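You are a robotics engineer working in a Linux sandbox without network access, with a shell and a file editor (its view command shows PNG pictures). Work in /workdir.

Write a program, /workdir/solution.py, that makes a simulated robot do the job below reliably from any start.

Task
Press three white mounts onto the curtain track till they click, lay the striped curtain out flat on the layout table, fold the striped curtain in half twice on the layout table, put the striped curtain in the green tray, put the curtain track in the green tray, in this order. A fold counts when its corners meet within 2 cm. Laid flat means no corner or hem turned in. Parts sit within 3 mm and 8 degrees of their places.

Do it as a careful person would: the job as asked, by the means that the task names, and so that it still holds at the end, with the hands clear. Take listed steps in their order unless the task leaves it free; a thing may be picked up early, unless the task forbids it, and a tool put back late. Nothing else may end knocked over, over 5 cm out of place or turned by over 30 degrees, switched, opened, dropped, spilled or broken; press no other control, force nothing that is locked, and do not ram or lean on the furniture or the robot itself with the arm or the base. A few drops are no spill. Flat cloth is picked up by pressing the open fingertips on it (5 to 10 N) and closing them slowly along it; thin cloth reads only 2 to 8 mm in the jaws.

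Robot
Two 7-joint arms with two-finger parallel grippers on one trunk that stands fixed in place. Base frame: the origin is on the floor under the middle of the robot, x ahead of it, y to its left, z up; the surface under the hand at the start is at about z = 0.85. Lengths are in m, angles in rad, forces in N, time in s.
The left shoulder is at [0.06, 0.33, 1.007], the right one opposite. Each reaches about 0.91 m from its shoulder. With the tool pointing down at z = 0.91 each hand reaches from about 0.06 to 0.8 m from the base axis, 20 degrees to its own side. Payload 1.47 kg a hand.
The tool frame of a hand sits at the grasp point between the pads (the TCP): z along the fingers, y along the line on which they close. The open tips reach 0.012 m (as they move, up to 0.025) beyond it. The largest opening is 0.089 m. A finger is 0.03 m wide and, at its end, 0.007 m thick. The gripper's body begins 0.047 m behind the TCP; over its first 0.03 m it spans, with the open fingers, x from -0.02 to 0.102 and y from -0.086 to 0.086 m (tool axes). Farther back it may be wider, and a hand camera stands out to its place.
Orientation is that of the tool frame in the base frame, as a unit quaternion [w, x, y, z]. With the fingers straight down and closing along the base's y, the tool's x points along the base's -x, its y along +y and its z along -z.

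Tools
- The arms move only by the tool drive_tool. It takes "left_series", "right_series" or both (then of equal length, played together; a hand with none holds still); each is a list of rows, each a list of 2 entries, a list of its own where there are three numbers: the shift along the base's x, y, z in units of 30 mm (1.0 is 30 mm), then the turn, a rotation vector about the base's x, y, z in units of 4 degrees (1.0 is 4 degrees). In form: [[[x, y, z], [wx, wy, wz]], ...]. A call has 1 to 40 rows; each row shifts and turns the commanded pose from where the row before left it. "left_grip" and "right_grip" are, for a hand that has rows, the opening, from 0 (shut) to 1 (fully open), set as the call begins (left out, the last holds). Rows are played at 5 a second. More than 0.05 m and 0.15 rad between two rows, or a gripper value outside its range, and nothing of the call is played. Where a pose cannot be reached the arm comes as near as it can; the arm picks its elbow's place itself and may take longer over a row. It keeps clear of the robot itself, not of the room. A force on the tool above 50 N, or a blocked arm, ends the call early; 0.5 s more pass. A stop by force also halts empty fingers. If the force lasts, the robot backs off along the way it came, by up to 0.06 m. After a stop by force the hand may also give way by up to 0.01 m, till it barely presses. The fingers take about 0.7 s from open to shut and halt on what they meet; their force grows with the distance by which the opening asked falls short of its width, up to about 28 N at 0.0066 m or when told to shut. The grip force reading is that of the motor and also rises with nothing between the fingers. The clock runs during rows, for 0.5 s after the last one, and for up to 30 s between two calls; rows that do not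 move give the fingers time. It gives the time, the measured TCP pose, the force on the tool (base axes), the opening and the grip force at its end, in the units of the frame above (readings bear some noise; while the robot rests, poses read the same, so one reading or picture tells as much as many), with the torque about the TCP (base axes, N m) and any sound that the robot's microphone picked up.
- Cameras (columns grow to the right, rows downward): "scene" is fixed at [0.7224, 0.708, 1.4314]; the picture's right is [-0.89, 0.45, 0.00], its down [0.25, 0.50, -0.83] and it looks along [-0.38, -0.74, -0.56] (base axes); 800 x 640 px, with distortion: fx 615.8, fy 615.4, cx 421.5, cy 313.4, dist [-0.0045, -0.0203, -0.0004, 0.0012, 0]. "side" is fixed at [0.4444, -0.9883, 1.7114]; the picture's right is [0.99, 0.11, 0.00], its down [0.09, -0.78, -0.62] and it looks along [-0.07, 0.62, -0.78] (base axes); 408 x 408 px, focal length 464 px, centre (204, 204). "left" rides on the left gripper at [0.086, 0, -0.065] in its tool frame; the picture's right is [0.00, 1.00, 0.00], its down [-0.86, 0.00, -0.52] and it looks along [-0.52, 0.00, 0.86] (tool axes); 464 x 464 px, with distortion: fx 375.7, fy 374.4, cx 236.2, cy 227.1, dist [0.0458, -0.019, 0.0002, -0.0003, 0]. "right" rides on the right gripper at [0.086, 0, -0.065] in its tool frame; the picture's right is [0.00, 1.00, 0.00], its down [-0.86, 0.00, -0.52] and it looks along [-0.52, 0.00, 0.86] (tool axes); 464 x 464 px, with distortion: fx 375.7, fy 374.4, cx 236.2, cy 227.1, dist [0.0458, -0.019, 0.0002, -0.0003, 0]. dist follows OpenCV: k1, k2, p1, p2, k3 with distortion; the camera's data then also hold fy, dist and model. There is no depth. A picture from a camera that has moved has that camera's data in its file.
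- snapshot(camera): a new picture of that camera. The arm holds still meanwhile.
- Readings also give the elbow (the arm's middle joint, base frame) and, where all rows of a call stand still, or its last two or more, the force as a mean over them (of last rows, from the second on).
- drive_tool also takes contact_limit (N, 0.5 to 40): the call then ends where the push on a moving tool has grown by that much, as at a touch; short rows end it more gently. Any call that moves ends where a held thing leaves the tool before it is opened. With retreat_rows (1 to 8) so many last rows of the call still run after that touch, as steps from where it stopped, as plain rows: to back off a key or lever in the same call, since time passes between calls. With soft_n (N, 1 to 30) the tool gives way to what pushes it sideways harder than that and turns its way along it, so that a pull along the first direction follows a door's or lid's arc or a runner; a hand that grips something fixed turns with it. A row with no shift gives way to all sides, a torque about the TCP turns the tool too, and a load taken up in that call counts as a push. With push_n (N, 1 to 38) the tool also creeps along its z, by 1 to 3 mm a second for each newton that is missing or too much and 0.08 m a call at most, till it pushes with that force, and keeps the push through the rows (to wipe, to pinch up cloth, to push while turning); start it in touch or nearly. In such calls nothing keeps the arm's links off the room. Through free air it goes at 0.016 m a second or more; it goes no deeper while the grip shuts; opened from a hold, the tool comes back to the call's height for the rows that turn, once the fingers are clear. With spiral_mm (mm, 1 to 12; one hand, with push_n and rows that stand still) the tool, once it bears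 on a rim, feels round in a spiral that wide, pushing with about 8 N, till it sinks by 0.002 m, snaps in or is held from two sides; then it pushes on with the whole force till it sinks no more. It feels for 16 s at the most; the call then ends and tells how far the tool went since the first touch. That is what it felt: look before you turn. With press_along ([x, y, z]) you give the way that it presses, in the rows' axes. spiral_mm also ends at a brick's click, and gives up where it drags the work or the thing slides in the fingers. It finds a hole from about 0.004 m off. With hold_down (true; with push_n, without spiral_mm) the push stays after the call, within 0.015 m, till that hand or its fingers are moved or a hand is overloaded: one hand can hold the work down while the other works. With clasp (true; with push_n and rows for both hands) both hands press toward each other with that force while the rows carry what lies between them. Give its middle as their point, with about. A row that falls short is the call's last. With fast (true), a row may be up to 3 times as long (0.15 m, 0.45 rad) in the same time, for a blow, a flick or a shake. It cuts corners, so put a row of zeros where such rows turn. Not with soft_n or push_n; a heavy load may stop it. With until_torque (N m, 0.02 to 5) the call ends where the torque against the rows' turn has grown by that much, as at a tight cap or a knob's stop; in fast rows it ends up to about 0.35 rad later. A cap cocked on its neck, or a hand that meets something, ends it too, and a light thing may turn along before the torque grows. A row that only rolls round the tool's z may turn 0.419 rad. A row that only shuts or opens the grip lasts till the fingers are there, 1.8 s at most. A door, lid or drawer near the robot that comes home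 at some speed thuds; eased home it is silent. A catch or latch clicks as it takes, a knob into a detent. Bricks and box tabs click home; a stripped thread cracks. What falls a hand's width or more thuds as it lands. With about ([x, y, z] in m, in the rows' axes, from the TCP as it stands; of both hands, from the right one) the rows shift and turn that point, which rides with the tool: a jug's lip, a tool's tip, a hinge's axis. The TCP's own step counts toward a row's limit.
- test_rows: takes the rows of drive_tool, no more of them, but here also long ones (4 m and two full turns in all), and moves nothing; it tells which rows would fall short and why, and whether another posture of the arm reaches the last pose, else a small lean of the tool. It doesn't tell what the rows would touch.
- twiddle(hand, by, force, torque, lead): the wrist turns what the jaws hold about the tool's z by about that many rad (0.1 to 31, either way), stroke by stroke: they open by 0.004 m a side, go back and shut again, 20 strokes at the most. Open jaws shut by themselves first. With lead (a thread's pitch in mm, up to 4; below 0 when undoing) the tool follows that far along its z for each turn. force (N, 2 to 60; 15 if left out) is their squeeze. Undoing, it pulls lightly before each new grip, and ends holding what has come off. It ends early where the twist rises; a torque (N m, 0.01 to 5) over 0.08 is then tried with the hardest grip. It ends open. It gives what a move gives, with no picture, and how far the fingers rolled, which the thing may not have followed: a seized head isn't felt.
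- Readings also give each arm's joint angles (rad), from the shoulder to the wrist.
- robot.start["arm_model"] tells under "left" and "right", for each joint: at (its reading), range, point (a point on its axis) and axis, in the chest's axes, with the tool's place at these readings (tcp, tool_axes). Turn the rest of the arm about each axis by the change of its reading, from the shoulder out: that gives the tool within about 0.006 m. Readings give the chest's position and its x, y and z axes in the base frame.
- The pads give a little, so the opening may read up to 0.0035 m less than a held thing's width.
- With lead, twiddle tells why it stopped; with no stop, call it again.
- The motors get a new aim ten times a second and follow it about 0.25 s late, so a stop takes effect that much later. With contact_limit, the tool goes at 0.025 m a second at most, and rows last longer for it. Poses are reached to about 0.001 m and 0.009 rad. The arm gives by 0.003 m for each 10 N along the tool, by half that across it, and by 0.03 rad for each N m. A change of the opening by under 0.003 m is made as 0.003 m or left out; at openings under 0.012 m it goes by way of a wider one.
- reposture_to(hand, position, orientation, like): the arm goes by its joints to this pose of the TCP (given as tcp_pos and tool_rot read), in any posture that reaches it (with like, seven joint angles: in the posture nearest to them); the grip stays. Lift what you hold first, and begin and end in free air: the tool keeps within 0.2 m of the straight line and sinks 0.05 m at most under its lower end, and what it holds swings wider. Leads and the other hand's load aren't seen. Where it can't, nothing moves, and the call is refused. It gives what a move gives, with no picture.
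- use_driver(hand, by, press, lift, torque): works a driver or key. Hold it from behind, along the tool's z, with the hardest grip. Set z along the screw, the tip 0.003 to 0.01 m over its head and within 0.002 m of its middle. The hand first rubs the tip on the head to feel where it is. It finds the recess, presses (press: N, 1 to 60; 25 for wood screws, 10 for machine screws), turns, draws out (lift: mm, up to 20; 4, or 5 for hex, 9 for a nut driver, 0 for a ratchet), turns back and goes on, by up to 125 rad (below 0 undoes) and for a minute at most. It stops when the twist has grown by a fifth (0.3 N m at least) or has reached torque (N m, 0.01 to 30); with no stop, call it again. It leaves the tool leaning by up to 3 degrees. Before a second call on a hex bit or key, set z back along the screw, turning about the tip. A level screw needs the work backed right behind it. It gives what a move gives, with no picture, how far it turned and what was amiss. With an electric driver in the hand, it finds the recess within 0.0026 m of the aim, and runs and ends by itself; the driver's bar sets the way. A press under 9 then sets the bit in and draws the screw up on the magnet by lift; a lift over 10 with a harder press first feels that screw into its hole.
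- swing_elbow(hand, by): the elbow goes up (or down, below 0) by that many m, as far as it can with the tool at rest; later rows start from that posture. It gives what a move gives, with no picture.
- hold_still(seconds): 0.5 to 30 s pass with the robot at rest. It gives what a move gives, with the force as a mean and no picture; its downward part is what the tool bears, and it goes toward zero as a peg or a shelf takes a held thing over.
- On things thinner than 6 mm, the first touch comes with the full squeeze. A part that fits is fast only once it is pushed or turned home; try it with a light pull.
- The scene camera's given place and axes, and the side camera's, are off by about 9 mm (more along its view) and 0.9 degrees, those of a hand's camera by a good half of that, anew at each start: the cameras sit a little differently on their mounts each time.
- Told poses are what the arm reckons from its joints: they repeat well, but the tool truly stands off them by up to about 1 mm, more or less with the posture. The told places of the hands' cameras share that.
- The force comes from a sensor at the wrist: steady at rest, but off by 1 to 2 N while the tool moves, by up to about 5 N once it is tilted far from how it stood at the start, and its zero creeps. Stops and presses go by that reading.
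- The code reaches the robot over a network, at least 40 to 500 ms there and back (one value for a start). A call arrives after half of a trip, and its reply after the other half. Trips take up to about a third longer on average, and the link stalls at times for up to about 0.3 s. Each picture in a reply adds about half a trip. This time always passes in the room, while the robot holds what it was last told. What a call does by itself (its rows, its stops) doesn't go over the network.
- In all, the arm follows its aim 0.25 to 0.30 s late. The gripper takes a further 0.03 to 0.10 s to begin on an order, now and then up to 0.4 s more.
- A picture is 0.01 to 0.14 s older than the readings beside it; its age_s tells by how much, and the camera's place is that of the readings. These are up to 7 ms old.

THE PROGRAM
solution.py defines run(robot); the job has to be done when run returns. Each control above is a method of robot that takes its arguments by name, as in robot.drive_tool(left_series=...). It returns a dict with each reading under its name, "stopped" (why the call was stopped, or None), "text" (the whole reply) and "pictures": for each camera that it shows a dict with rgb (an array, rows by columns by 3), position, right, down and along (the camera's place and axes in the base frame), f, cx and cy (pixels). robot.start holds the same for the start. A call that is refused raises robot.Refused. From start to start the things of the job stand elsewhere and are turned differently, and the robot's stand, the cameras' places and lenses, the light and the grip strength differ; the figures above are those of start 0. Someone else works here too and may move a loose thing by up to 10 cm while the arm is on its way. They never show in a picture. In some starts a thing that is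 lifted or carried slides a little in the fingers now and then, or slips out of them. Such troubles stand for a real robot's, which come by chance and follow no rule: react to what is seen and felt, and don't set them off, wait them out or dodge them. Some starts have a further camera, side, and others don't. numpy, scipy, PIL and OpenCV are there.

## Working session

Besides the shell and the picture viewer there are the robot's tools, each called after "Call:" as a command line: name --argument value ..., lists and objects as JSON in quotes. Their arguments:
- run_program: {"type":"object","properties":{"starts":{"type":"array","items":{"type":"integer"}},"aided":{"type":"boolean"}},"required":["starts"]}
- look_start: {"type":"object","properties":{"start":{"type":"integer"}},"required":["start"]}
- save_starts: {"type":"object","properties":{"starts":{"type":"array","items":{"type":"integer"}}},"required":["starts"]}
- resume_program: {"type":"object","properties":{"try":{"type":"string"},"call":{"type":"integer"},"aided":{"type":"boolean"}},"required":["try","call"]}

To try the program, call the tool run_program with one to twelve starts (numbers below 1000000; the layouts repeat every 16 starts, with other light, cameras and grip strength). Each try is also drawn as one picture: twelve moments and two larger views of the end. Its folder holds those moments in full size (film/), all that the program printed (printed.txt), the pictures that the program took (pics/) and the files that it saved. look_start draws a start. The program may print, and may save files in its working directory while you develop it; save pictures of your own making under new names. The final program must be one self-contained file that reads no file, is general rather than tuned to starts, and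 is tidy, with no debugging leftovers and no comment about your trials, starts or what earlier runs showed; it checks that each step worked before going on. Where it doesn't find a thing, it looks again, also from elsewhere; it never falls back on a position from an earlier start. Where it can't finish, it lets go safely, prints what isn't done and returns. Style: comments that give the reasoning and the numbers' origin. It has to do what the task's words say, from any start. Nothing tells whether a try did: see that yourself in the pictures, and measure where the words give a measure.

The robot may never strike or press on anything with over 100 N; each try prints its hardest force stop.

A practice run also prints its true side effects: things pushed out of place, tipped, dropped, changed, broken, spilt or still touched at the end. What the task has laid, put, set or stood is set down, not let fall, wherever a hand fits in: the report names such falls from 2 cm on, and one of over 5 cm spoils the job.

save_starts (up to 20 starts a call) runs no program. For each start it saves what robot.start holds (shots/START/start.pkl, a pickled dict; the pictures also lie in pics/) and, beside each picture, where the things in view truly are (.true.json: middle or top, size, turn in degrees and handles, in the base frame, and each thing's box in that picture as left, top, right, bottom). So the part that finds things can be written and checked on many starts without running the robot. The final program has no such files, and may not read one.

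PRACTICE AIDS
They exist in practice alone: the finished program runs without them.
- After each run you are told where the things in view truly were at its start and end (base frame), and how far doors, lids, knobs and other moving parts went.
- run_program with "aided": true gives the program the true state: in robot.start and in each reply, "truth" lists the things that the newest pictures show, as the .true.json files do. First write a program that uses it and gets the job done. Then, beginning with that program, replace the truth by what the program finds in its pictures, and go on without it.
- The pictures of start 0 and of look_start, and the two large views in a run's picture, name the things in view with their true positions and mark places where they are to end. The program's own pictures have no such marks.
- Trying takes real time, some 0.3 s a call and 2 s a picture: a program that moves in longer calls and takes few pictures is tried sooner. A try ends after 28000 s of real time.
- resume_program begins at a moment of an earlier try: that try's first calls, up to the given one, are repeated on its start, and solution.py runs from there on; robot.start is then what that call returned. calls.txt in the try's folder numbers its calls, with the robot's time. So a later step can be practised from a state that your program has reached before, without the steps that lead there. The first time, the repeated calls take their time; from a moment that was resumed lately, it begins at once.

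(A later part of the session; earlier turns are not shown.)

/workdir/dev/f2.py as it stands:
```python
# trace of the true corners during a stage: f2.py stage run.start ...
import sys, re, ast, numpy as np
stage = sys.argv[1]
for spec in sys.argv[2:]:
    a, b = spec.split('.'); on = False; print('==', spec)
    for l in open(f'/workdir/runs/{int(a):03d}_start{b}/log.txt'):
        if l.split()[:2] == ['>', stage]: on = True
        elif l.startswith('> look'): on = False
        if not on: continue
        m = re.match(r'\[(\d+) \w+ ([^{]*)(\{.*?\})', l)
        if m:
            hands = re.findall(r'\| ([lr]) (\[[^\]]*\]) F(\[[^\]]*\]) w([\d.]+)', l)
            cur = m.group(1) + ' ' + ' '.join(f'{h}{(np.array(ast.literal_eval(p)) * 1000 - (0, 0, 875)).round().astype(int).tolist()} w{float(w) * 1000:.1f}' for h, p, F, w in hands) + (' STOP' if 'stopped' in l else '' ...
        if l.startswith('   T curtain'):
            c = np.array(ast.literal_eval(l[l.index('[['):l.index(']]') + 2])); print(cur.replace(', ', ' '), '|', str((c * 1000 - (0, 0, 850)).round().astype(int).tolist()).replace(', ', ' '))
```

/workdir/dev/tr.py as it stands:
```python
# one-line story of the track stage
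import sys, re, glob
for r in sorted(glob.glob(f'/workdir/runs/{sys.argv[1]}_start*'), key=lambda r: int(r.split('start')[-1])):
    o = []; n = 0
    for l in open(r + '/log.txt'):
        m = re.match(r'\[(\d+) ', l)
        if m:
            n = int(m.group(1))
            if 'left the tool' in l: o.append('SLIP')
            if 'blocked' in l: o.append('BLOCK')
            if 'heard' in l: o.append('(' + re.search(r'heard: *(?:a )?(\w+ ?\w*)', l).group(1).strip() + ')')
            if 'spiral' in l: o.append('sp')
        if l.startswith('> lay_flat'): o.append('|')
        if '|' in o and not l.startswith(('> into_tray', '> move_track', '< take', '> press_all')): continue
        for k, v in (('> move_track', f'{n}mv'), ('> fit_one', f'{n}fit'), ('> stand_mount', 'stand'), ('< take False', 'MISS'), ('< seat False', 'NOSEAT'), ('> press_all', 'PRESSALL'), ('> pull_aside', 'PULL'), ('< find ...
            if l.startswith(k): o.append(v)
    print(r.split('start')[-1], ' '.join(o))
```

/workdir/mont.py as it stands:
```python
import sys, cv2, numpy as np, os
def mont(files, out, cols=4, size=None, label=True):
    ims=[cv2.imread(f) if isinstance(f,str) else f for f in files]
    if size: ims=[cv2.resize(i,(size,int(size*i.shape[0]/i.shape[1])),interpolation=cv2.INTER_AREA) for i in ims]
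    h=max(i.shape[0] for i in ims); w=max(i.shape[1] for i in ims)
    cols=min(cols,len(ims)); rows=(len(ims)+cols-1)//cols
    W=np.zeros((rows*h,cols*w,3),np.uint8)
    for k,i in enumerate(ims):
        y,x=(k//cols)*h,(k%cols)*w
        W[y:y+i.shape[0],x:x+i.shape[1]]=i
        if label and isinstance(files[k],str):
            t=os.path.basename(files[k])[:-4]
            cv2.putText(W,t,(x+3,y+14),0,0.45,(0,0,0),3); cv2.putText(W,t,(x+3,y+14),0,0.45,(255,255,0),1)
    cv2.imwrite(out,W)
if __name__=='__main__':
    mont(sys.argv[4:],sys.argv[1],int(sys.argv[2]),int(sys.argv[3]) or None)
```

```bash
cd /workdir/dev; for s in 14 16 20 22 24 25; do python3 f2.py fold 63.$s 2>&1 | cut -c1-230 | awk '/==/ || /w[0-9]\./ || /w1[0-9]\./ || /^[0-9]+  \|/' | awk 'BEGIN{p=""} {k=$0; sub(/^[0-9]+ /,"",k); if (k!=p) print; p=k}' ; done | grep -v "w1[1-9]\.. r.*w1[1-9]\."
```

```text
== 63.14
164  | [[711 152 8] [307 145 4] [301 -182 4] [713 -179 1]]
170 l[504 132 1] w8.8 r[509 -163 2] w8.4 | [[702 151 7] [323 144 4] [317 -185 4] [700 -181 1]]
171 l[504 132 1] w2.0 r[508 -162 1] w2.0 | [[702 150 7] [324 144 4] [317 -184 4] [700 -181 1]]
172 l[503 133 5] w2.0 r[506 -162 6] w2.0 | [[702 150 7] [324 144 4] [318 -184 4] [700 -181 1]]
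173 l[210 147 215] w2.0 r[211 -147 216] w2.0 | [[247 159 14] [218 164 37] [227 -162 21] [232 -168 24]]
174 l[210 146 145] w2.0 r[210 -146 144] w2.0 | [[230 159 -60] [208 165 -33] [216 -162 -51] [224 -168 -48]]
175 l[515 147 14] w2.0 r[514 -146 13] w2.0 | [[319 163 1] [345 166 5] [326 -162 6] [328 -172 1]]
176 l[515 147 14] w2.0 r[514 -146 14] w2.0 | [[319 163 1] [345 166 5] [326 -162 6] [328 -172 1]]
184  | [[319 163 1] [344 166 5] [326 -162 6] [328 -172 1]]
190 l[511 4 2] w9.2 r[337 -2 3] w9.2 | [[316 148 2] [341 151 5] [323 -146 6] [325 -157 1]]
191 l[511 2 1] w2.0 r[337 -2 2] w3.3 | [[316 147 2] [339 148 5] [321 -142 5] [324 -155 1]]
192 l[510 4 5] w2.0 r[336 -4 6] w3.3 | [[315 147 2] [336 146 5] [321 -143 5] [324 -156 1]]
193 l[210 127 175] w2.0 r[210 -49 175] w3.3 | [[210 -67 21] [199 -49 27] [215 -65 38] [211 -61 19]]
194 l[210 128 105] w2.0 r[210 -47 106] w3.3 | [[203 -66 -49] [191 -48 -42] [210 -63 -32] [204 -60 -50]]
195 l[477 128 15] w2.0 r[475 -47 14] w3.3 | [[330 -65 1] [333 -49 7] [350 -64 1] [329 -57 1]]
196 l[476 128 15] w2.0 r[475 -48 14] w3.3 | [[330 -65 1] [333 -49 7] [350 -64 1] [329 -57 1]]
== 63.16
290  | [[642 155 1] [242 141 2] [247 -185 1] [658 -175 3]]
297 l[442 130 2] w10.4 r[450 -162 0] w2.4 | [[625 152 1] [263 140 2] [273 -189 1] [630 -178 3]]
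298 l[440 131 5] w10.4 r[449 -164 4] w2.4 | [[622 152 1] [262 139 2] [273 -189 1] [629 -179 3]]
299 l[150 146 215] w10.4 r[150 -146 216] w2.4 | [[173 160 27] [155 158 34] [168 -167 40] [171 -169 38]]
300 l[150 145 146] w10.4 r[149 -146 146] w2.4 | [[162 151 1] [132 157 -36] [149 -169 -31] [149 -166 1]]
301 l[456 146 15] w10.4 r[457 -146 13] w2.4 | [[288 153 1] [274 157 14] [282 -172 1] [284 -175 1]]
302 l[468 146 10] w10.4 r[469 -146 11] w2.4 | [[288 153 1] [274 157 14] [283 -172 1] [285 -175 1]]
310  | [[288 153 1] [274 157 14] [282 -172 1] [284 -175 1]]
317 l[461 -2 2] w3.5 r[286 -3 1] w4.0 | [[265 133 4] [270 134 4] [282 -150 1] [284 -159 1]]
318 l[460 1 6] w3.2 r[285 -5 5] w3.5 | [[260 130 5] [265 130 4] [285 -150 1] [287 -159 1]]
319 r[151 72 174] w3.5 | [[158 53 37] [136 57 40] [167 86 12] [166 79 6]]
320 r[150 73 105] w3.5 | [[145 57 -32] [123 54 -26] [176 84 1] [149 106 0]]
321 l[467 -68 15] w3.2 r[292 -68 15] w3.5 | [[266 65 4] [270 62 4] [288 25 1] [297 97 1]]
322 l[468 -80 11] w3.2 r[293 -80 11] w3.5 | [[266 65 4] [270 62 4] [288 25 1] [297 97 1]]
== 63.20
176  | [[664 147 4] [261 147 3] [249 -179 5] [665 -179 4]]
183 l[461 134 1] w4.6 r[461 -161 2] w10.3 | [[644 149 1] [283 149 3] [271 -181 5] [642 -181 4]]
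184 l[460 134 5] w1.9 r[459 -162 5] w10.3 | [[634 154 1] [282 149 3] [271 -180 5] [643 -175 4]]
185 l[162 149 216] w1.9 r[162 -148 215] w9.5 | [[187 165 41] [155 161 42] [185 -155 24] [191 -160 40]]
186 l[163 149 146] w1.9 r[163 -148 146] w9.5 | [[172 165 -30] [146 162 -27] [164 -155 -48] [174 -160 -31]]
187 l[468 148 14] w1.9 r[468 -148 14] w9.5 | [[291 162 2] [294 166 6] [277 -162 5] [296 -168 1]]
196  | [[291 162 2] [294 165 6] [277 -162 5] [296 -168 1]]
200 l[476 -1 2] w20.5 r[301 5 2] w19.8 | [[296 160 2] [300 162 6] [276 -155 5] [295 -162 1]]
202 l[475 0 2] w5.3 r[300 3 2] w4.9 | [[297 159 2] [296 154 5] [278 -152 5] [298 -161 1]]
203 l[474 0 1] w1.5 r[300 3 2] w1.9 | [[298 159 2] [296 152 5] [278 -151 5] [298 -161 1]]
204 l[474 1 5] w1.5 r[299 2 6] w1.9 | [[298 159 2] [295 152 5] [279 -151 5] [299 -161 1]]
205 l[162 129 176] w1.5 r[162 -49 176] w1.9 | [[206 149 2] [152 -54 27] [162 -63 23] [288 92 1]]
206 l[162 128 106] w1.5 r[162 -49 106] w1.9 | [[209 148 3] [150 -53 -43] [181 -58 -44] [271 88 1]]
207 l[428 130 14] w1.5 r[428 -49 14] w1.9 | [[285 157 1] [285 -55 6] [280 -62 1] [361 99 1]]
== 63.22
190  | [[638 154 15] [240 143 6] [233 -184 3] [644 -174 2]]
197 l[434 131 1] w2.1 r[441 -162 1] w2.5 | [[621 151 13] [268 144 6] [263 -187 2] [618 -180 2]]
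198 l[433 131 5] w2.1 r[441 -162 6] w2.5 | [[620 150 13] [268 144 6] [263 -186 3] [618 -179 3]]
199 l[142 148 215] w2.1 r[142 -148 214] w2.5 | [[184 158 29] [144 163 50] [165 -162 34] [170 -166 37]]
200 l[142 148 144] w2.1 r[142 -148 145] w2.5 | [[155 160 -48] [135 161 -20] [128 -164 -35] [131 -168 -35]]
201 l[446 148 14] w2.1 r[446 -147 15] w2.5 | [[260 163 1] [288 165 6] [269 -165 2] [272 -171 1]]
202 l[459 147 12] w2.1 r[458 -148 12] w2.5 | [[260 163 1] [288 165 6] [269 -164 2] [272 -171 1]]
210  | [[260 163 1] [288 165 6] [269 -164 2] [272 -171 1]]
218 l[454 3 2] w10.1 r[280 -4 2] w10.1 | [[258 149 1] [286 151 6] [266 -149 2] [268 -156 1]]
219 l[454 3 2] w6.5 r[280 -4 2] w3.2 | [[257 147 1] [284 149 6] [263 -142 1] [267 -153 1]]
220 l[452 5 4] w2.1 r[279 -6 6] w3.2 | [[255 144 1] [280 145 6] [264 -144 1] [268 -155 1]]
221 l[142 248 176] w2.1 r[140 72 176] w3.2 | [[145 54 21] [129 76 27] [145 54 36] [144 61 20]]
222 l[142 249 106] w2.1 r[143 72 106] w3.2 | [[145 55 -48] [122 76 -42] [159 66 3] [149 63 -49]]
223 l[461 -67 14] w2.1 r[283 -68 13] w3.2 | [[265 84 1] [286 80 7] [260 54 3] [272 86 1]]
224 l[461 -80 10] w2.1 r[284 -80 10] w3.2 | [[264 84 1] [286 80 7] [260 54 3] [272 86 1]]
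== 63.24
175  | [[658 154 4] [254 140 3] [253 -189 3] [662 -174 4]]
181 l[453 130 2] w8.9 r[462 -163 1] w8.5 | [[645 154 3] [270 140 3] [268 -192 2] [648 -176 4]]
182 l[452 130 2] w1.9 r[462 -163 1] w1.9 | [[645 154 3] [272 140 3] [269 -190 2] [648 -176 4]]
183 l[450 131 7] w1.9 r[461 -164 5] w1.9 | [[645 154 3] [272 140 3] [269 -190 3] [648 -176 4]]
184 l[161 148 214] w1.9 r[159 -148 215] w1.9 | [[187 159 14] [167 164 35] [172 -164 20] [179 -166 29]]
185 l[160 147 146] w1.9 r[161 -148 146] w1.9 | [[169 160 -56] [155 164 -33] [156 -164 -50] [163 -166 -42]]
186 l[465 148 14] w1.9 r[464 -148 13] w1.9 | [[273 162 8] [294 168 6] [273 -162 4] [278 -169 1]]
195  | [[273 162 8] [294 167 6] [273 -162 4] [278 -169 1]]
199 l[463 2 3] w20.0 r[288 -1 2] w19.6 | [[275 158 8] [296 164 7] [270 -156 4] [276 -163 1]]
201 l[462 2 2] w5.6 r[287 -2 2] w5.9 | [[278 158 8] [300 163 6] [276 -156 4] [282 -164 1]]
202 l[462 3 2] w1.5 r[288 -2 1] w0.0 | [[279 159 8] [300 163 7] [278 -157 4] [284 -164 1]]
203 l[460 3 7] w1.5 r[287 -3 6] w0.0 | [[279 159 8] [300 163 7] [278 -157 4] [284 -165 1]]
204 l[460 3 6] w1.5 r[286 -3 36] w0.0 | [[279 159 8] [300 163 7] [278 -157 4] [284 -165 1]]
205 l[460 3 6] w1.5 r[288 -1 34] w38.1 | [[279 159 8] [300 163 7] [278 -157 4] [284 -165 1]]
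206 l[460 3 6] w1.5 r[287 -2 4] w38.1 | [[279 159 8] [300 163 7] [278 -157 4] [284 -165 1]]
207 l[460 3 7] w1.5 r[287 -1 1] w38.5 | [[279 159 8] [301 163 6] [278 -157 4] [284 -165 1]]
208 l[460 3 7] w1.5 r[288 0 2] w28.9 | [[279 159 8] [300 163 6] [276 -153 3] [282 -161 1]]
209 l[460 3 7] w1.5 r[288 -2 2] w19.2 | [[276 153 8] [296 158 7] [274 -149 3] [280 -157 1]]
210 l[460 3 7] w1.5 r[287 -2 2] w11.1 | [[271 147 8] [291 153 6] [270 -145 3] [275 -152 1]]
211 l[460 3 7] w1.5 r[287 -1 2] w8.5 | [[271 147 8] [291 152 6] [268 -143 4] [274 -150 1]]
212 l[460 3 7] w1.5 r[285 -3 4] w8.1 | [[270 147 8] [287 149 6] [269 -144 4] [274 -151 1]]
213 l[161 190 175] w1.5 r[161 12 177] w1.9 | [[179 151 -2] [151 12 33] [168 -12 39] [287 128 1]]
214 l[160 189 106] w1.5 r[160 11 105] w1.9 | [[185 151 -18] [147 12 -38] [162 -6 -33] [280 119 1]]
215 l[479 -127 13] w1.5 r[301 -127 14] w1.9 | [[463 93 6] [297 12 4] [273 -3 1] [398 8 1]]
216 l[479 -127 14] w1.5 r[301 -127 14] w1.9 | [[463 93 6] [297 12 4] [273 -3 1] [398 8 1]]
== 63.25
157  | [[642 160 4] [238 173 1] [217 -159 1] [625 -151 26]]
164 l[440 145 2] w9.9 r[429 -148 1] w9.9 | [[626 161 3] [259 172 1] [240 -161 1] [604 -153 27]]
165 l[438 145 6] w9.9 r[427 -149 4] w9.9 | [[624 159 4] [259 172 1] [240 -161 1] [603 -154 26]]
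166 l[146 148 215] w9.2 r[146 -148 215] w9.9 | [[179 157 22] [166 169 37] [172 -159 23] [191 -136 42]]
167 l[146 147 145] w9.2 r[146 -148 145] w9.9 | [[135 157 -50] [133 171 -33] [141 -159 -49] [160 -131 7]]
168 l[452 148 14] w9.2 r[450 -148 15] w9.9 | [[259 158 1] [274 172 1] [258 -160 1] [306 -127 1]]
169 l[463 147 12] w6.9 r[462 -147 12] w9.9 | [[262 161 1] [277 175 1] [258 -159 1] [307 -127 1]]
177  | [[262 161 1] [277 175 1] [258 -159 1] [307 -127 1]]
183 l[455 0 2] w9.2 r[280 4 1] w9.2 | [[262 147 1] [277 160 1] [258 -143 1] [307 -116 1]]
184 l[455 1 2] w2.8 r[280 4 1] w2.3 | [[261 145 1] [274 156 1] [259 -145 1] [307 -116 1]]
185 l[453 1 6] w2.8 r[279 2 5] w2.1 | [[259 144 1] [271 154 1] [260 -148 1] [308 -117 1]]
186 l[146 219 176] w2.8 r[146 41 176] w2.1 | [[168 95 1] [145 39 25] [145 34 22] [184 134 1]]
187 l[146 219 106] w2.8 r[146 41 106] w2.1 | [[171 92 1] [149 44 -46] [145 44 2] [185 134 1]]
188 l[466 -98 14] w2.8 r[287 -97 14] w2.1 | [[352 86 1] [285 54 1] [262 30 2] [377 53 3]]
189 l[465 -102 13] w2.8 r[287 -109 11] w2.1 | [[352 86 1] [284 54 1] [262 29 2] [377 54 3]]
```

```bash
cd /workdir/dev; python3 f2.py tow 63.22 | cut -c1-200; python3 ls.py 063_start22 2>/dev/null | tail -30 | cut -c1-220; python3 tr.py 063 2>/dev/null | grep -A40 "start26" | cut -c1-200 | head -60
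```

```text
== 63.22
234  | [[264 84 1] [286 80 7] [260 54 4] [272 86 1]]
235 r[371 -86 71] w34.0 | [[264 84 1] [286 80 7] [260 54 4] [272 86 1]]
236 r[371 -86 3] w34.0 | [[264 84 1] [286 80 7] [260 54 4] [272 86 1]]
237 r[371 -85 2] w34.0 | [[264 84 1] [286 80 7] [260 54 4] [272 86 1]]
238 r[371 -82 3] w25.6 | [[265 83 1] [286 79 7] [260 54 4] [272 85 1]]
239 r[370 -77 3] w16.7 | [[265 82 1] [286 78 7] [260 53 4] [272 84 1]]
240 r[370 -73 3] w10.1 | [[264 82 1] [286 79 7] [260 53 4] [272 85 1]]
241 r[370 -69 2] w2.1 | [[264 86 1] [285 81 7] [259 57 4] [271 88 1]]
242 r[369 -69 6] w2.1 | [[264 87 1] [285 82 7] [259 59 4] [272 90 1]]
243 r[450 -284 21] w2.1 | [[299 -157 1] [322 -171 9] [302 -185 4] [305 -152 1]]
244 r[389 -579 44] w2.1 | [[351 -402 29] [358 -420 13] [344 -412 5] [357 -404 30]]
245 r[350 -652 21] w2.1 | [[341 -451 5] [339 -481 13] [325 -472 5] [348 -451 5]]
246 r[350 -651 20] w60.4 | [[341 -451 5] [339 -481 13] [325 -472 5] [348 -451 5]]
247  | [[341 -451 5] [339 -481 13] [325 -472 5] [348 -451 5]]
152 < cloth flaw .203 rag .021 box [[.283 .281] [.476 .213] [.487 .429] [.28 .472]] corners [([.263 .354] 0 0 ([.477 .235] 1 0 ([.49 .406] 1 0 ([.454 .45] 1 1 ([.33 .478] 0 0]
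152 > drag
152 > pinch
    T curtain [[.306 .147 .851] [.288 .011 .851] [.417 -.209 .874] [.557 .013 .851]] top .889 open .45
168 < cloth flaw .162 rag .013 box [[.3 -.086] [.39 -.28] [.56 .032] [.298 .159]] corners [([.404 -.266] 1 0 ([.431 -.222] 1 0 ([.556 .013] 1 1 ([.307 .145] 0 1 ([.291 .093] 0 0]
168 > lay
168 > pinch
181 > spread
    T curtain [[.638 .154 .865] [.24 .143 .856] [.233 -.184 .853] [.644 -.174 .852]] top .865 open .97
189 < cloth flaw .010 rag .004 box [[.23 -.183] [.642 -.175] [.643 .156] [.236 .141]] corners [([.233 -.183] 1 1 ([.644 -.174] 1 1 ([.642 .156] 0 1 ([.238 .145] 0 1]
189 < cloth flaw .010 rag .004 box [[.23 -.183] [.642 -.175] [.643 .156] [.236 .141]] corners [([.233 -.183] 1 1 ([.644 -.174] 1 1 ([.642 .156] 0 1 ([.238 .145] 0 1]
189 > fold 0 0
189 > pinch 7
    T curtain [[.26 .163 .851] [.288 .165 .856] [.269 -.164 .852] [.272 -.171 .851]] top .864 open .51
207 < cloth flaw .123 rag .012 box [[.27 -.165] [.477 -.167] [.462 .165] [.259 .165]] corners [([.268 -.159] 1 1 ([.473 -.166] 1 0 ([.476 .164] 0 0 ([.261 .161] 0 0]
207 > checked 1
209 FOLD 1 [28 7]
209 > fold .16 1.5707
209 > pinch 7
    T curtain [[.264 .084 .851] [.286 .08 .857] [.26 .054 .854] [.272 .086 .851]] top .876 open .26
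229 < cloth flaw .206 rag .010 box [[.268 -.089] [.473 -.084] [.466 .086] [.264 .086]] corners [([.276 -.089] 0 0 ([.475 -.081] 0 0 ([.478 .084] 0 0 ([.267 .084] 0 1]
229 > checked 2
231 FOLD 2 [23 30 36 8 16 34]
233 < find_tray Tray(centre=[ .39  -.5769] -.4952
233 > tow
233 > pinch
    T curtain [[.341 -.451 .855] [.339 -.481 .863] [.325 -.472 .855] [.348 -.451 .855]] top .887 open .27
249 < cloth flaw .204 rag .009 box [[.253 -.618] [.439 -.699] [.515 -.551] [.34 -.447]] corners [([.267 -.623] 0 0 ([.44 -.697] 0 0 ([.513 -.552] 0 0 ([.342 -.453] 0 0]
251 < find_tray Tray(centre=[ .3902 -.5765] -.4955
251 END cpu 20.5641
```

```bash
cd /workdir; grep -n "" runs/063_start22/log.txt | grep -v "   T" | cut -c1-260 | grep -n -i "J \|stop\|repos\|swing\|heard" | awk -F: '{ $1=""; print }' | grep -i "repos\|swing\|heard\|blocked\|e\[[^]]*, 0\.[0-9]*\]" | head -40
```

```text
 138 [37 repos  {'hand'  'left'} t=48 real 3]  
 189 [48 drive l5 {'push_n'  25} t=63 real 3]  heard  snap | l [0.3672, 0.0887, 0.8907] F[-7.2, 5.3, 24.1] w0.0253 gf25.8
 290 [71 drive r1 {'push_n'  25, 'spiral_mm'  4} t=95 real 7] stopped in row 1 (right hand)  it sank and bears again, or is held from two sides; the com the right tool went since the first touch  [0.0013, 0.0007, -0.0059] heard  snap | l [0.3303, 0.4503, 1.1001
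 457 [110 drive r1 {'push_n'  25, 'spiral_mm'  4} t=148 real 5] stopped in row 1 (right hand)  it sank and bears again, or is held from two sides; the com the right tool went since the first touch  [0.0004, 0.0003, -0.0063] heard  snap | l [0.3299, 0.4503, 1.10
 556 [134 repos  {'hand'  'right'} t=182 real 3]  
 886 [212 repos  {'hand'  'right'} t=308 real 3]  
```

View /workdir/runs/063_start22/film.png

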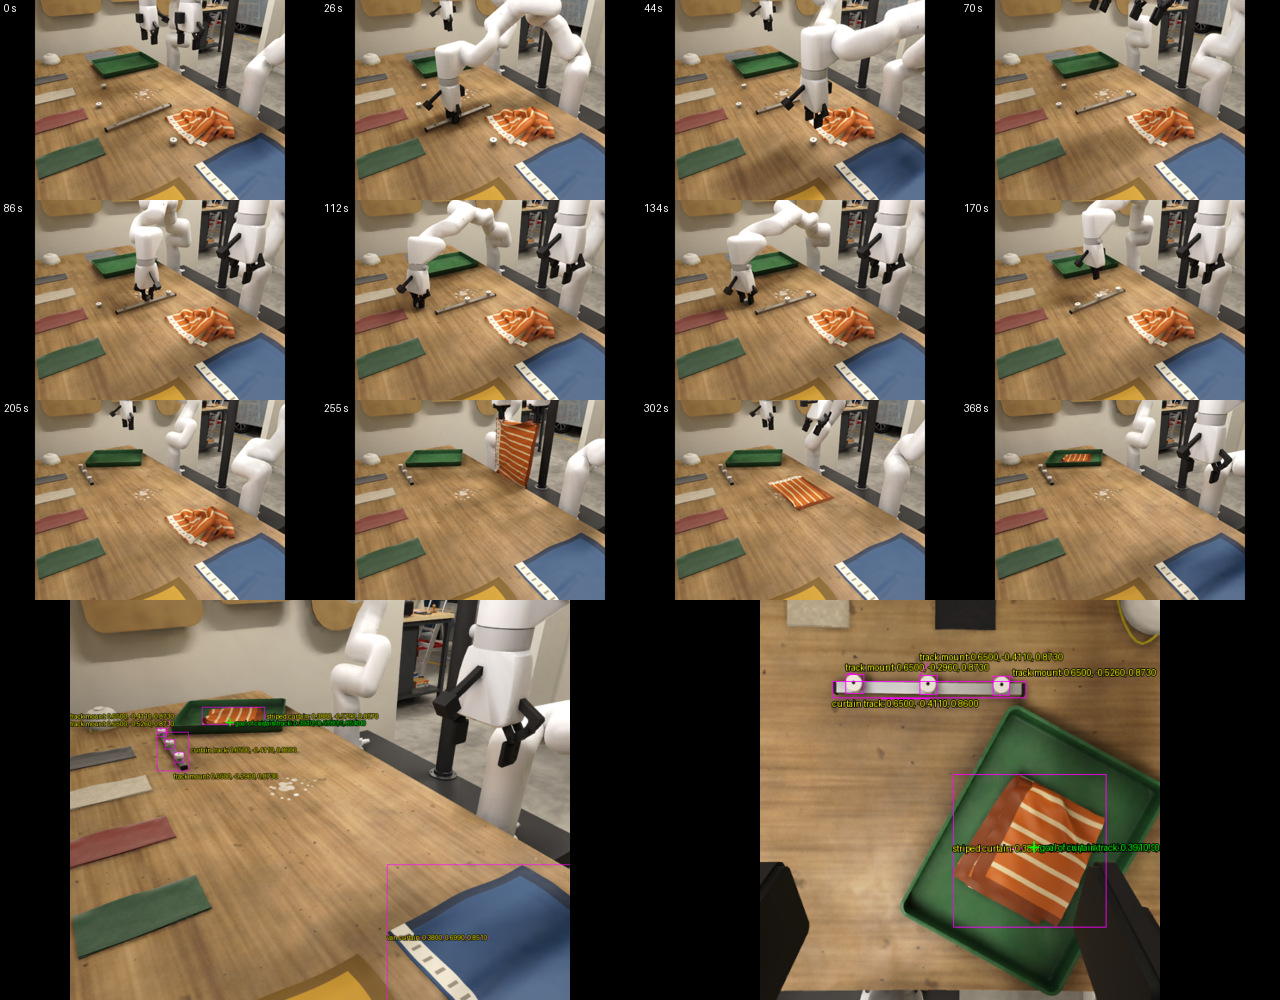

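```bash
cd /workdir; awk '/^\[12[6-9] |^\[13[0-9] |^\[14[0-4] /{p=1} /^\[145 /{p=0} p' runs/063_start22/log.txt | grep -v "   T" | cut -c1-250; sed -n 128,140p runs/063_start22/calls.txt | cut -c1-200
```

```text
[126 drive r2 {} t=170 real 2]   | r [0.4858, -0.0158, 0.9643] F[0.0, 0.1, 0.0] w0.0 gf21.2
   J l [-0.1, -0.6, -0.2, 2.2, -0.1, 1.6, -0.3] e[-0.07, 0.32, 1.27] r [1.4, 0.3, -0.8, 1.8, 0.2, 1.2, 0.1] e[0.12, -0.22, 1.28]
[127 drive l6 r6 {'fast': True, 'left_grip': 1.0, 'right_grip': 1.0} t=172 real 3]  
   J l [-0.1, -0.6, 0.1, 1.9, 0.0, 1.3, -0.0] e[-0.05, 0.32, 1.28] r [1.6, -0.1, -0.7, 1.4, -0.5, 1.4, 0.9] e[0.09, -0.31, 1.3]
[128 snaps  {'camera': 'left'} t=172 real 1]  
[129 snaps  {'camera': 'right'} t=172 real 1]  
[130 drive l6 r6 {'fast': True, 'left_grip': 1.0, 'right_grip': 1.0} t=174 real 2]  
   J l [-0.1, -0.6, 0.1, 1.9, 0.0, 1.2, -0.0] e[-0.05, 0.32, 1.28] r [1.4, -0.9, -0.6, 1.8, -0.9, 1.6, 0.7] e[0.06, -0.53, 1.23]
[131 snaps  {'camera': 'right'} t=174 real 1]  
< scene Track(centre=array([0.5054, 0.0451]), angle=0.17339204962041715) loose [] bare [] edge 0.182
> move_track Track(centre=array([ 0.65, -0.41]), angle=1.5707963267948966)
[132 drive l8 r8 {'fast': True, 'left_grip': 0.47, 'right_grip': 0.47} t=178 real 4]  
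   J l [-0.1, -0.6, -0.2, 2.2, -0.1, 1.6, -0.3] e[-0.07, 0.32, 1.27] r [3.1, -0.9, -1.8, 1.3, -0.9, 1.5, 0.9] e[0.3, -0.3, 1.17]
[133 drive r1 {} t=179 real 1]  
   J l [-0.1, -0.6, -0.2, 2.2, -0.1, 1.6, -0.3] e[-0.07, 0.32, 1.27] r [3.1, -1.1, -1.6, 1.2, -1.1, 1.7, 1.0] e[0.32, -0.3, 1.15]
[134 repos  {'hand': 'right'} t=182 real 3]  
   J l [-0.1, -0.6, -0.2, 2.2, -0.1, 1.6, -0.3] e[-0.07, 0.32, 1.27] r [0.7, 0.5, -0.0, 1.2, 0.0, 1.4, 0.5] e[0.21, -0.21, 1.24]
[135 drive r3 {} t=184 real 2]   | r [0.5431, 0.0519, 0.9588] F[-0.4, 0.1, -0.2] w0.042 gf0.2
   J l [-0.1, -0.6, -0.2, 2.2, -0.1, 1.6, -0.3] e[-0.07, 0.32, 1.27] r [0.7, 0.5, -0.0, 1.4, 0.0, 1.3, 0.5] e[0.21, -0.21, 1.24]
[136 snaps  {'camera': 'right'} t=184 real 1]  
> take right Pose(p=array([0.5426, 0.0531, 0.8785]), yaw=-2.968200603969376, lean=array([ 0., -0.])) 0.018 0.042
[137 drive r3 {} t=185 real 1]   | r [0.5427, 0.0525, 0.9136] F[-0.5, -0.1, 0.1] w0.042 gf0.1
   J l [-0.1, -0.6, -0.2, 2.2, -0.1, 1.6, -0.3] e[-0.07, 0.32, 1.27] r [0.7, 0.5, -0.0, 1.5, 0.0, 1.1, 0.5] e[0.21, -0.21, 1.23]
[138 drive r1 {'contact_limit': 6, 'right_grip': 0.47} t=187 real 2]   | r [0.5429, 0.0532, 0.8786] F[-0.5, 0.3, 0.3] w0.042 gf0.0
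   J l [-0.1, -0.6, -0.2, 2.2, -0.1, 1.6, -0.3] e[-0.07, 0.32, 1.27] r [0.7, 0.6, -0.0, 1.5, 0.0, 1.1, 0.5] e[0.22, -0.2, 1.22]
[139 drive r2 {'right_grip': 0.0} t=188 real 2]   | r [0.5429, 0.0532, 0.8789] F[-0.4, 0.1, 0.0] w0.0181 gf25.4
   J l [-0.1, -0.6, -0.2, 2.2, -0.1, 1.6, -0.3] e[-0.07, 0.32, 1.27] r [0.7, 0.6, -0.0, 1.5, 0.0, 1.1, 0.5] e[0.22, -0.2, 1.22]
< take True
[140 drive r18 {} t=192 real 13]   | r [0.6502, -0.3711, 0.9202] F[-0.3, 0.0, -0.8] w0.0181 gf25.8
   J l [-0.1, -0.6, -0.2, 2.2, -0.1, 1.6, -0.3] e[-0.07, 0.32, 1.27] r [-0.1, 0.4, -0.0, 1.6, -0.0, 1.1, -1.6] e[0.23, -0.34, 1.25]
[141 drive r1 {} t=193 real 5]   | r [0.6502, -0.3716, 0.8913] F[-0.5, 0.9, -0.7] w0.0181 gf25.8
   J l [-0.1, -0.6, -0.2, 2.2, -0.1, 1.6, -0.3] e[-0.07, 0.32, 1.27] r [-0.1, 0.5, 0.0, 1.6, 0.0, 1.0, -1.6] e[0.24, -0.34, 1.24]
[142 drive r1 {'contact_limit': 4} t=195 real 4] stopped in row 1 (right hand): the force on the tool changed by as much as was asked; the   | l [0.3292, 0.4502, 1.0993] F[-0.5, 0.0, -0.2] w0.0424 gf0.0 | r [0.6499, -0.3721, 0.8809] F[-0.7, 0.4, 0.6]
   J l [-0.1, -0.6, -0.2, 2.2, -0.1, 1.6, -0.3] e[-0.07, 0.32, 1.27] r [-0.1, 0.5, 0.0, 1.6, -0.0, 1.0, -1.6] e[0.24, -0.34, 1.24]
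[143 drive r1 {'right_grip': 0.36} t=196 real 1]   | r [0.6499, -0.3722, 0.8809] F[-0.2, 0.4, 0.2] w0.0325 gf0.0
   J l [-0.1, -0.6, -0.2, 2.2, -0.1, 1.6, -0.3] e[-0.07, 0.32, 1.27] r [-0.1, 0.5, 0.0, 1.6, 0.0, 1.0, -1.6] e[0.24, -0.34, 1.24]
[144 drive r2 {} t=197 real 1]   | r [0.6497, -0.3724, 0.9305] F[-0.6, 0.2, -0.1] w0.0325 gf0.1
   J l [-0.1, -0.6, -0.2, 2.2, -0.1, 1.6, -0.3] e[-0.07, 0.32, 1.27] r [-0.1, 0.4, 0.0, 1.6, 0.0, 1.1, -1.6] e[0.23, -0.34, 1.25]
> survey
128 171.7 s snapshot
129 171.8 s snapshot
130 173.9 s drive_tool
131 173.9 s snapshot
132 177.9 s drive_tool
133 178.8 s drive_tool
134 182.2 s reposture_to
135 183.5 s drive_tool
136 183.5 s snapshot
137 184.8 s drive_tool
138 186.8 s drive_tool
139 188.3 s drive_tool
140 192.5 s drive_tool
```

```bash
cd /workdir; grep -v "   T\|   J" runs/063_start26/log.txt | cut -c1-170 | awk '/^> (seat|stand|move_t|take|press)|^< (seat|take|press|scene|find)|stopped|heard/' | sed 's/array//g' | cut -c1-190 | tail -62
```

```text
< find_held_mount [0.0001 0.0002 0.    ]
< find_stud [ 0.3702 -0.1502]
< find_held_mount [-0.0004  0.0002 -0.    ]
> press left Pose(p=([ 0.3702, -0.1504,  0.891 ]), yaw=1.836170167024056, lean=([0., 0.]))
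[60 drive l1 {'contact_limit': 4} t=104 real 3] stopped in row 1 (left hand): the force on the tool changed by as much as was asked; the c  | l [0.3698, -0.1502, 0.8922] 
[61 drive l5 {'push_n': 25} t=106 real 5]  heard: snap | l [0.3713, -0.1526, 0.8908] F[-4.0, 5.9, 23.4] w0.0255 gf28.6
< press True
< seat True
< scene Track(centre=([ 0.4832, -0.1229]), angle=0.2685346614583787) loose [([0.6981, 0.0574],), ([0.575, -0.0107],)] bare [0, 1] edge 0.252
> take right Pose(p=([ 0.5748, -0.0109,  0.879 ]), yaw=-2.617993877991494, lean=([-0., -0.])) 0.026
< take True
> seat right Pose(p=([ 0.5746, -0.0114,  0.8788]), yaw=-2.619614773883133, lean=([-0.0024,  0.0014]))
< find_held_mount [ 0.0003  0.0002 -0.    ]
< find_stud [ 0.4828 -0.1215]
< find_held_mount [0.0002 0.001  0.    ]
[82 drive r2 {} t=142 real 2] stopped in row 2 (right hand): the force on the tool passed its limit at 54 N (the reading stops so far: 1, the hardest at 54 N | l [0.3296,
< seat False
< scene Track(centre=([ 0.4866, -0.1224]), angle=0.2658839760809597) loose [([0.6978, 0.0572],), ([0.1586, 0.3526],)] bare [0, 1] edge 0.252
> take left Pose(p=([0.6984, 0.0568, 0.879 ]), yaw=2.617993877991494, lean=([-0.,  0.])) 0.026
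< take True
> seat left Pose(p=([0.6988, 0.0567, 0.8797]), yaw=2.6157516903761815, lean=([0.0068, 0.0023]))
< find_held_mount [-0.0005  0.0003 -0.    ]
< find_stud None
< find_held_mount [ 0.0005  0.0005 -0.    ]
< seat False
> stand_mount left Pose(p=([0.6988, 0.0567, 0.8797]), yaw=2.6157516903761815, lean=([0.0068, 0.0023]))
[110 drive l1 {'contact_limit': 4} t=193 real 3] stopped in row 1 (left hand): the force on the tool changed by as much as was asked; the c stops so far: 1, the hardest a
< scene Track(centre=([ 0.4868, -0.1221]), angle=0.2666608891352471) loose [([0.5206, -0.0199],), ([0.1587, -0.3768],)] bare [0, 1] edge 0.252
> take right Pose(p=([ 0.5205, -0.0199,  0.879 ]), yaw=-2.617993877991495, lean=([-0., -0.])) 0.026
< take True
> seat right Pose(p=([ 0.5207, -0.0204,  0.8795]), yaw=-2.6215478132567167, lean=([0.0019, 0.0005]))
< find_held_mount [ 0.0004 -0.0003  0.    ]
< find_stud None
< find_held_mount [-0.0005  0.0011 -0.    ]
< seat False
> stand_mount right Pose(p=([ 0.5207, -0.0204,  0.8795]), yaw=-2.6215478132567167, lean=([0.0019, 0.0005]))
[141 drive r1 {'contact_limit': 4} t=247 real 2] stopped in row 1 (right hand): the force on the tool changed by as much as was asked; the  stops so far: 1, the hardest a
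< scene Track(centre=([ 0.4871, -0.1221]), angle=0.2661801388129052) loose [([0.5014, -0.1999],), ([0.1588, -0.3768],)] bare [0, 1] edge 0.252
> take right Pose(p=([ 0.5009, -0.2002,  0.879 ]), yaw=-2.879793265790644, lean=([-0., -0.])) 0.026
< take True
> seat right Pose(p=([ 0.5008, -0.2002,  0.8788]), yaw=-2.878737224726357, lean=([-0.002 , -0.0003]))
< find_held_mount [-0.0002 -0.      0.    ]
< find_stud None
< find_held_mount [-0.001  -0.0008 -0.    ]
< seat False
> stand_mount right Pose(p=([ 0.5008, -0.2002,  0.8788]), yaw=-2.878737224726357, lean=([-0.002 , -0.0003]))
[171 drive r1 {'contact_limit': 4} t=300 real 3] stopped in row 1 (right hand): the force on the tool changed by as much as was asked; the  stops so far: 1, the hardest a
< scene Track(centre=([ 0.4868, -0.1223]), angle=0.2669966159924325) loose [([0.5206, -0.0187],), ([0.1583, 0.3527],), ([0.1586, -0.377],)] bare [0, 1] edge 0.252
> take right Pose(p=([ 0.5206, -0.0183,  0.879 ]), yaw=-2.617993877991495, lean=([-0., -0.])) 0.026
< take True
> seat right Pose(p=([ 0.5199, -0.0185,  0.8794]), yaw=-2.611369056009971, lean=([-0.0021,  0.0077]))
< find_held_mount [ 0.0005 -0.0001  0.    ]
< find_stud None
< find_held_mount [0.0002 0.0013 0.    ]
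< seat False
> stand_mount right Pose(p=([ 0.5199, -0.0185,  0.8794]), yaw=-2.611369056009971, lean=([-0.0021,  0.0077]))
[202 drive r1 {'contact_limit': 4} t=352 real 3] stopped in row 1 (right hand): the force on the tool changed by as much as was asked; the  stops so far: 1, the hardest a
< scene Track(centre=([ 0.4869, -0.1221]), angle=0.2675459056958016) loose [([0.5011, -0.1998],)] bare [0, 1] edge 0.252
> take right Pose(p=([ 0.5012, -0.1998,  0.879 ]), yaw=-2.879793265790644, lean=([-0., -0.])) 0.026
< take True
> seat right Pose(p=([ 0.5011, -0.1996,  0.8792]), yaw=-2.87477126280501, lean=([ 0.0062, -0.0012]))
< find_held_mount [ 0.0005 -0.      0.    ]
```

```bash
cd /workdir; awk '/^\[7[7-9] |^\[8[0-9] /{p=1} /^\[89 /{p=0} p' runs/063_start26/log.txt | grep -v "   T curtain\|   J" | cut -c1-420;  awk '/^\[139 /{p=1} /^\[143 /{p=0} p' runs/063_start22/log.txt | grep "   T" | grep -v "T curtain" | cut -c1-220; cat dev/lastpics.py | head -20; sed -n 120,253p prog/30_parts.py
```

```text
[77 drive r15 {} t=136 real 6]   | r [0.4899, -0.1466, 0.9208] F[0.1, 0.2, 0.3] w0.0255 gf27.8
   T track [0.482, -0.122, 0.86] y-165.0 t0; mount [0.698, 0.057, 0.861] y-150.0 t0; mount [0.371, -0.152, 0.873] y84.0 t0; mount [0.49, -0.147, 0.903] y-10.0 t0;
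[78 snaps  {'camera': 'right'} t=136 real 2]  
   T track [0.482, -0.122, 0.86] y-165.0 t0; mount [0.698, 0.057, 0.861] y-150.0 t0; mount [0.371, -0.152, 0.873] y84.0 t0; mount [0.49, -0.147, 0.903] y-11.0 t0;
> find_stud Track(centre=array([ 0.4832, -0.1229]), angle=0.2685346614583787) 0
< find_stud [ 0.4828 -0.1215]
> find_held_mount 0.006800000000000049 0.02
< find_held_mount [0.0002 0.001  0.    ]
[79 drive r3 {} t=138 real 3]   | r [0.4844, -0.1211, 0.9099] F[-2.4, -2.0, 12.6] w0.0129 gf27.4
   T track [0.482, -0.122, 0.86] y-165.0 t0; mount [0.698, 0.057, 0.861] y-150.0 t0; mount [0.371, -0.153, 0.873] y84.0 t0; mount [0.487, -0.121, 0.876] y-23.0 t29;
[80 drive r2 {} t=139 real 3]   | r [0.4845, -0.1211, 0.9103] F[-4.8, -2.6, 25.9] w0.0115 gf28.0
   T track [0.482, -0.122, 0.86] y-165.0 t0; mount [0.698, 0.057, 0.861] y-150.0 t0; mount [0.372, -0.153, 0.873] y84.0 t0; mount [0.487, -0.121, 0.876] y-23.0 t30;
[81 drive r2 {} t=141 real 2]   | r [0.4849, -0.121, 0.9103] F[-8.3, -4.8, 40.1] w0.0112 gf28.2
   T track [0.483, -0.122, 0.86] y-165.0 t0; mount [0.698, 0.057, 0.861] y-150.0 t0; mount [0.372, -0.153, 0.873] y84.0 t0; mount [0.487, -0.121, 0.876] y-23.0 t31;
[82 drive r2 {} t=142 real 2] stopped in row 2 (right hand): the force on the tool passed its limit at 54 N (the reading stops so far: 1, the hardest at 54 N | l [0.3296, 0.4503, 1.1004] F[0.2, 0.3, 0.2] w0.0416 gf0.0 | r [0.4871, -0.1196, 0.9154] F[-2.6, -0.5, 13.3] w0.0 gf19.8
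   T track [0.485, -0.121, 0.86] y-165.0 t0; mount [0.698, 0.057, 0.861] y-150.0 t0; mount [0.374, -0.151, 0.873] y84.0 t0; mount [0.491, -0.12, 0.876] y-25.0 t33;
< seat False
> survey
[83 drive r2 {} t=144 real 2]  stops so far: 1, the hardest at 54 N | r [0.4862, -0.1212, 0.9588] F[0.2, 0.4, -0.8] w0.0 gf20.2
   T track [0.485, -0.121, 0.86] y-165.0 t0; mount [0.698, 0.057, 0.861] y-150.0 t0; mount [0.374, -0.151, 0.873] y84.0 t0; mount [0.49, -0.12, 0.876] y-23.0 t26;
[84 drive l8 r8 {'fast': True, 'left_grip': 1.0, 'right_grip': 1.0} t=146 real 3]  stops so far: 1, the hardest at 54 N
   T track [0.485, -0.121, 0.86] y-165.0 t0; mount [0.698, 0.057, 0.861] y-150.0 t0; mount [0.374, -0.151, 0.873] y84.0 t0; mount [0.49, -0.12, 0.876] y-23.0 t26;
[85 snaps  {'camera': 'left'} t=146 real 2]  
   T track [0.485, -0.121, 0.86] y-165.0 t0; mount [0.698, 0.057, 0.861] y-150.0 t0; mount [0.374, -0.151, 0.873] y84.0 t0; mount [0.49, -0.12, 0.876] y-23.0 t26;
[86 snaps  {'camera': 'right'} t=146 real 2]  
   T track [0.485, -0.121, 0.86] y-165.0 t0; mount [0.698, 0.057, 0.861] y-150.0 t0; mount [0.374, -0.151, 0.873] y84.0 t0; mount [0.49, -0.12, 0.876] y-23.0 t26;
[87 drive l6 r6 {'fast': True, 'left_grip': 1.0, 'right_grip': 1.0} t=150 real 3]  stops so far: 1, the hardest at 54 N
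   T track [0.485, -0.121, 0.86] y-165.0 t0; mount [0.698, 0.057, 0.861] y-150.0 t0; mount [0.374, -0.151, 0.873] y84.0 t0; mount [0.49, -0.12, 0.876] y-23.0 t26;
[88 snaps  {'camera': 'right'} t=150 real 2]  
   T track [0.485, -0.121, 0.86] y-165.0 t0; mount [0.698, 0.057, 0.861] y-150.0 t0; mount [0.374, -0.151, 0.873] y84.0 t0; mount [0.49, -0.12, 0.876] y-23.0 t26;
   T track [0.504, 0.047, 0.86] y-170.0 t0; mount [0.391, 0.027, 0.873] y-114.0 t0; mount [0.618, 0.067, 0.873] y37.0 t0; mount [0.504, 0.047, 0.873] y-128.0 t0;
   T track [0.65, -0.409, 0.898] y-90.0 t2; mount [0.65, -0.525, 0.906] y-34.0 t2; mount [0.65, -0.295, 0.916] y117.0 t2; mount [0.65, -0.41, 0.911] y-48.0 t2;
   T track [0.65, -0.41, 0.868] y-90.0 t3; mount [0.65, -0.525, 0.876] y-34.0 t3; mount [0.65, -0.296, 0.886] y117.0 t3; mount [0.65, -0.41, 0.881] y-48.0 t3;
   T track [0.65, -0.411, 0.86] y-90.0 t0; mount [0.65, -0.526, 0.873] y-34.0 t0; mount [0.65, -0.296, 0.873] y117.0 t0; mount [0.65, -0.411, 0.873] y-48.0 t0;
# lastpics.py run... : the last hand picture of each run, cropped
import cv2, glob, sys
sys.path.insert(0,'/workdir')
from mont import mont
from tools import tag
ims=[]
for r in sys.argv[1:]:
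    f=[f for f in sorted(glob.glob(f'/workdir/runs/{r}*/pics/*.png')) if 'left' in f or 'right' in f][-1]
    ims.append(tag(cv2.imread(f)[:380],r))
mont(ims,'/workdir/view/m.png',3)
                     + 0.5 * np.minimum(abs(read(light, inner) - read(light, outer)), 0.6)) \
            * read(plan.distance(~plan.seen) > 0.002, outer)
    rows = np.flatnonzero(plan.seen[:, plan.middle[1]])[::4]
    if len(rows) < 20:
        return None
    u = (rows - rows.mean()) * plan.cell
    shifts, slopes = np.arange(-0.012, 0.012, plan.cell), np.arange(-0.1, 0.1, 0.002)
    cols = plan.middle[1] + (shifts[:, None, None] + slopes[:, None] * u) / plan.cell
    scores = fit[rows, np.clip(cols.round().astype(int), 0, fit.shape[1] - 1)].mean(-1)
    (shift, slope), score = peak(scores)
    if score < 1.2:
        return None
    slope = slopes[0] + slope * 0.002
    shift = shifts[0] + shift * plan.cell + slope * (plan.middle[0] - rows.mean()) * plan.cell
    return Track(guess.centre + shift * normal(unit(guess.angle)), guess.angle + slope)


def find_stud(picture, track, number):
    """A bare stud, from close by. Its top is the only thing on the middle line of the plain
    metal that has a sharp edge all the way round; shadows have a soft one on a side or two."""
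    line = fit_track_edges([picture], Track(track.stud(number), track.angle), 0.03)
    if line is None:
        return None
    plan = Plan([picture], TRACK_TOP + STUD_HEIGHT, 0.00025, line.centre, (0.012, 0.006), line.angle)
    fine = plan.blurred(plan.light, 0.00015) - plan.blurred(plan.light, 0.0007)
    slopes = np.stack(np.gradient(fine, plan.cell), -1) @ plan.frame
    edges = [np.max([abs(plan.sample(slopes @ way, plan.xy + radius * way))
                     for radius in np.linspace(0.0017, STUD_WIDTH / 2, 5)], 0) for way in ring(0, 1)]
    sharpness = plan.blurred(np.log(np.clip(edges, 10, 400)).mean(0), 0.0003)
    allowed = (line.distance(plan.xy) < 0.0016) & (norm(plan.xy - line.centre) < 0.008)
    index, score = peak(sharpness * allowed)
    return plan.place(index) if score > 4.3 else None       # studs score about 5, mounts 3.5


@dataclass(eq=False)
class Mount:
    """A loose mount: the middle of its head, and the way from its foot to its head."""
    head: np.ndarray
    axis: np.ndarray

    @staticmethod
    def resting(xy, tilt=0.0, direction=0.0):
        """Upright, on its side (tilt ON_SIDE, head toward `direction`) or on its head (PI)."""
        height = {0: MOUNT_HEIGHT - 0.004, ON_SIDE: 0.0136, PI: 0.004}[tilt]
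        return Mount(at_height(xy, TABLE + height),
                     at_height(math.sin(tilt) * unit(direction), math.cos(tilt)))

    def upright(self):
        return self.axis[2] > 0.9

    def on_side(self):
        return abs(self.axis[2]) < 0.9

    def grasp(self, yaw, pitch, shift=0.0):
        """A pose round the head, with the fingertips' lowest corner just above the table. A
        toppled mount is held by the very tips, to leave room for tilting them the other way."""
        room = self.head[2] - TABLE - (0.003 if self.upright() else 0.002) - FINGER / 2 * abs(math.sin(pitch))
        beyond = min(room / math.cos(pitch), 0.014 if self.upright() else 0.006)
        return pitched(self.head + at_height(shift * unit(yaw), 0), yaw, pitch, TIP - beyond)

    def discs(self):
        """The rims of the head (8 mm high) and of the neck, as points."""
        side = np.cross(self.axis, [0.6, 0.8, 0])
        rim = ring(0, 1) @ np.array([side, np.cross(self.axis, side)]) / norm(side)
        return [np.concatenate([self.head + along * self.axis + width / 2 * rim for along in ends])
                for width, ends in ((MOUNT_HEAD, (0.004, -0.004)), (MOUNT_NECK, (0, -0.018)))]


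def inspect_mount(picture, near, misleading):
    """A score (1 at best) and the mount whose outline best fits the white near a spot.
    `misleading(ground, xy)` tells where other white things lie, by the points at which a line
    of sight meets the table and the level of the track."""
    plan = Plan([picture], TRACK_TOP, 0.0005, near, 0.045)
    eye = picture.position
    ground = eye[:2] + (plan.xy - eye[:2]) * (eye[2] - TABLE) / (eye[2] - TRACK_TOP)
    white = ((2 * plan.grey - 1) * plan.seen).astype(np.float32)
    white[orange(plan) | ((white > 0) & misleading(ground, plan.xy))] = 0
    dots = dark_dots(Plan([picture], TABLE + MOUNT_HEIGHT, 0.001, near, 0.025), 0.25)
    fits = []
    for lie in [(0, 0), (PI, 0)] + [(ON_SIDE, angle) for angle in np.arange(36) * PI / 18]:
        shape = np.zeros(white.shape, np.uint8)
        for points in Mount.resting(near, *lie).discs():
            cells = plan.index(picture.point(picture.pixel(points), TRACK_TOP))[:, ::-1]
            cv2.fillConvexPoly(shape, cv2.convexHull(cells.round().astype(np.int32)), 1)
        kernel = 2.0 * shape - (plan.distance(shape > 0) < 0.004)
        scores = cv2.filter2D(white, -1, kernel / abs(kernel).sum(), borderType=cv2.BORDER_CONSTANT)
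        index, score = peak(scores * (norm(plan.xy - near[:2]) < 0.02))
        fits.append((score, Mount.resting(plan.place(index), *lie)))
        if lie[0] == 0:     # a dot speaks for an upright mount, the more so where much is hidden
            fits += [(0.26 + 0.75 * plan.sample(scores, dot), Mount.resting(dot)) for dot in dots]
    return max(fits, key=lambda fit: fit[0])


def find_held_mount(picture, below_tcp, within):
    """The dot of the mount in the jaws, in the tool's axes, taken to be that far under the TCP."""
    tool = picture.tool
    plan = Plan([picture], tool.p[2] - below_tcp, 0.0005, tool.p, 0.022)
    dots = plan.blurred(plan.light, 0.004) - plan.blurred(plan.light, 0.0012)
    dots[(plan.distance(~plan.seen) < 0.006) | (norm(plan.xy - tool.p[:2]) > within)] = 0
    index, contrast = peak(dots)
    return at_height(plan.place(index) - tool.p[:2], 0) @ tool.axes() if contrast > 0.15 else None


def green(plan):
    return plan.opened((plan.red < -0.45) & (plan.yellow > -0.1), 0.01)


@dataclass
class Tray:
    centre: np.ndarray
    angle: float        # of its long side, which points away from the robot

    def across(self, distance):
        """A point that far to the left of the middle."""
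        return self.centre + distance * normal(unit(self.angle))

    def holds(self, points):
        local = (points - self.centre) @ np.array([unit(self.angle), normal(unit(self.angle))]).T
        return (abs(local) < np.array(TRAY_SIZE) / 2 - 0.006).all()


def find_tray(pictures, near):
    """The green tray, if it is wholly in view."""
    plan = Plan(pictures, TRAY_RIM, 0.002, near, 0.36)
    cells = np.argwhere(largest(green(plan)))
    if len(cells) < 100:
        return None
    corners = plan.place(cv2.boxPoints(cv2.minAreaRect(cells.astype(np.float32))))
    long, short = sorted(np.diff(corners[:3], axis=0), key=norm, reverse=True)
    if abs(np.array([norm(long), norm(short)]) - TRAY_SIZE).max() > 0.025:
        return None
    return Tray(corners.mean(0), heading(long * np.sign(long[0])))
```

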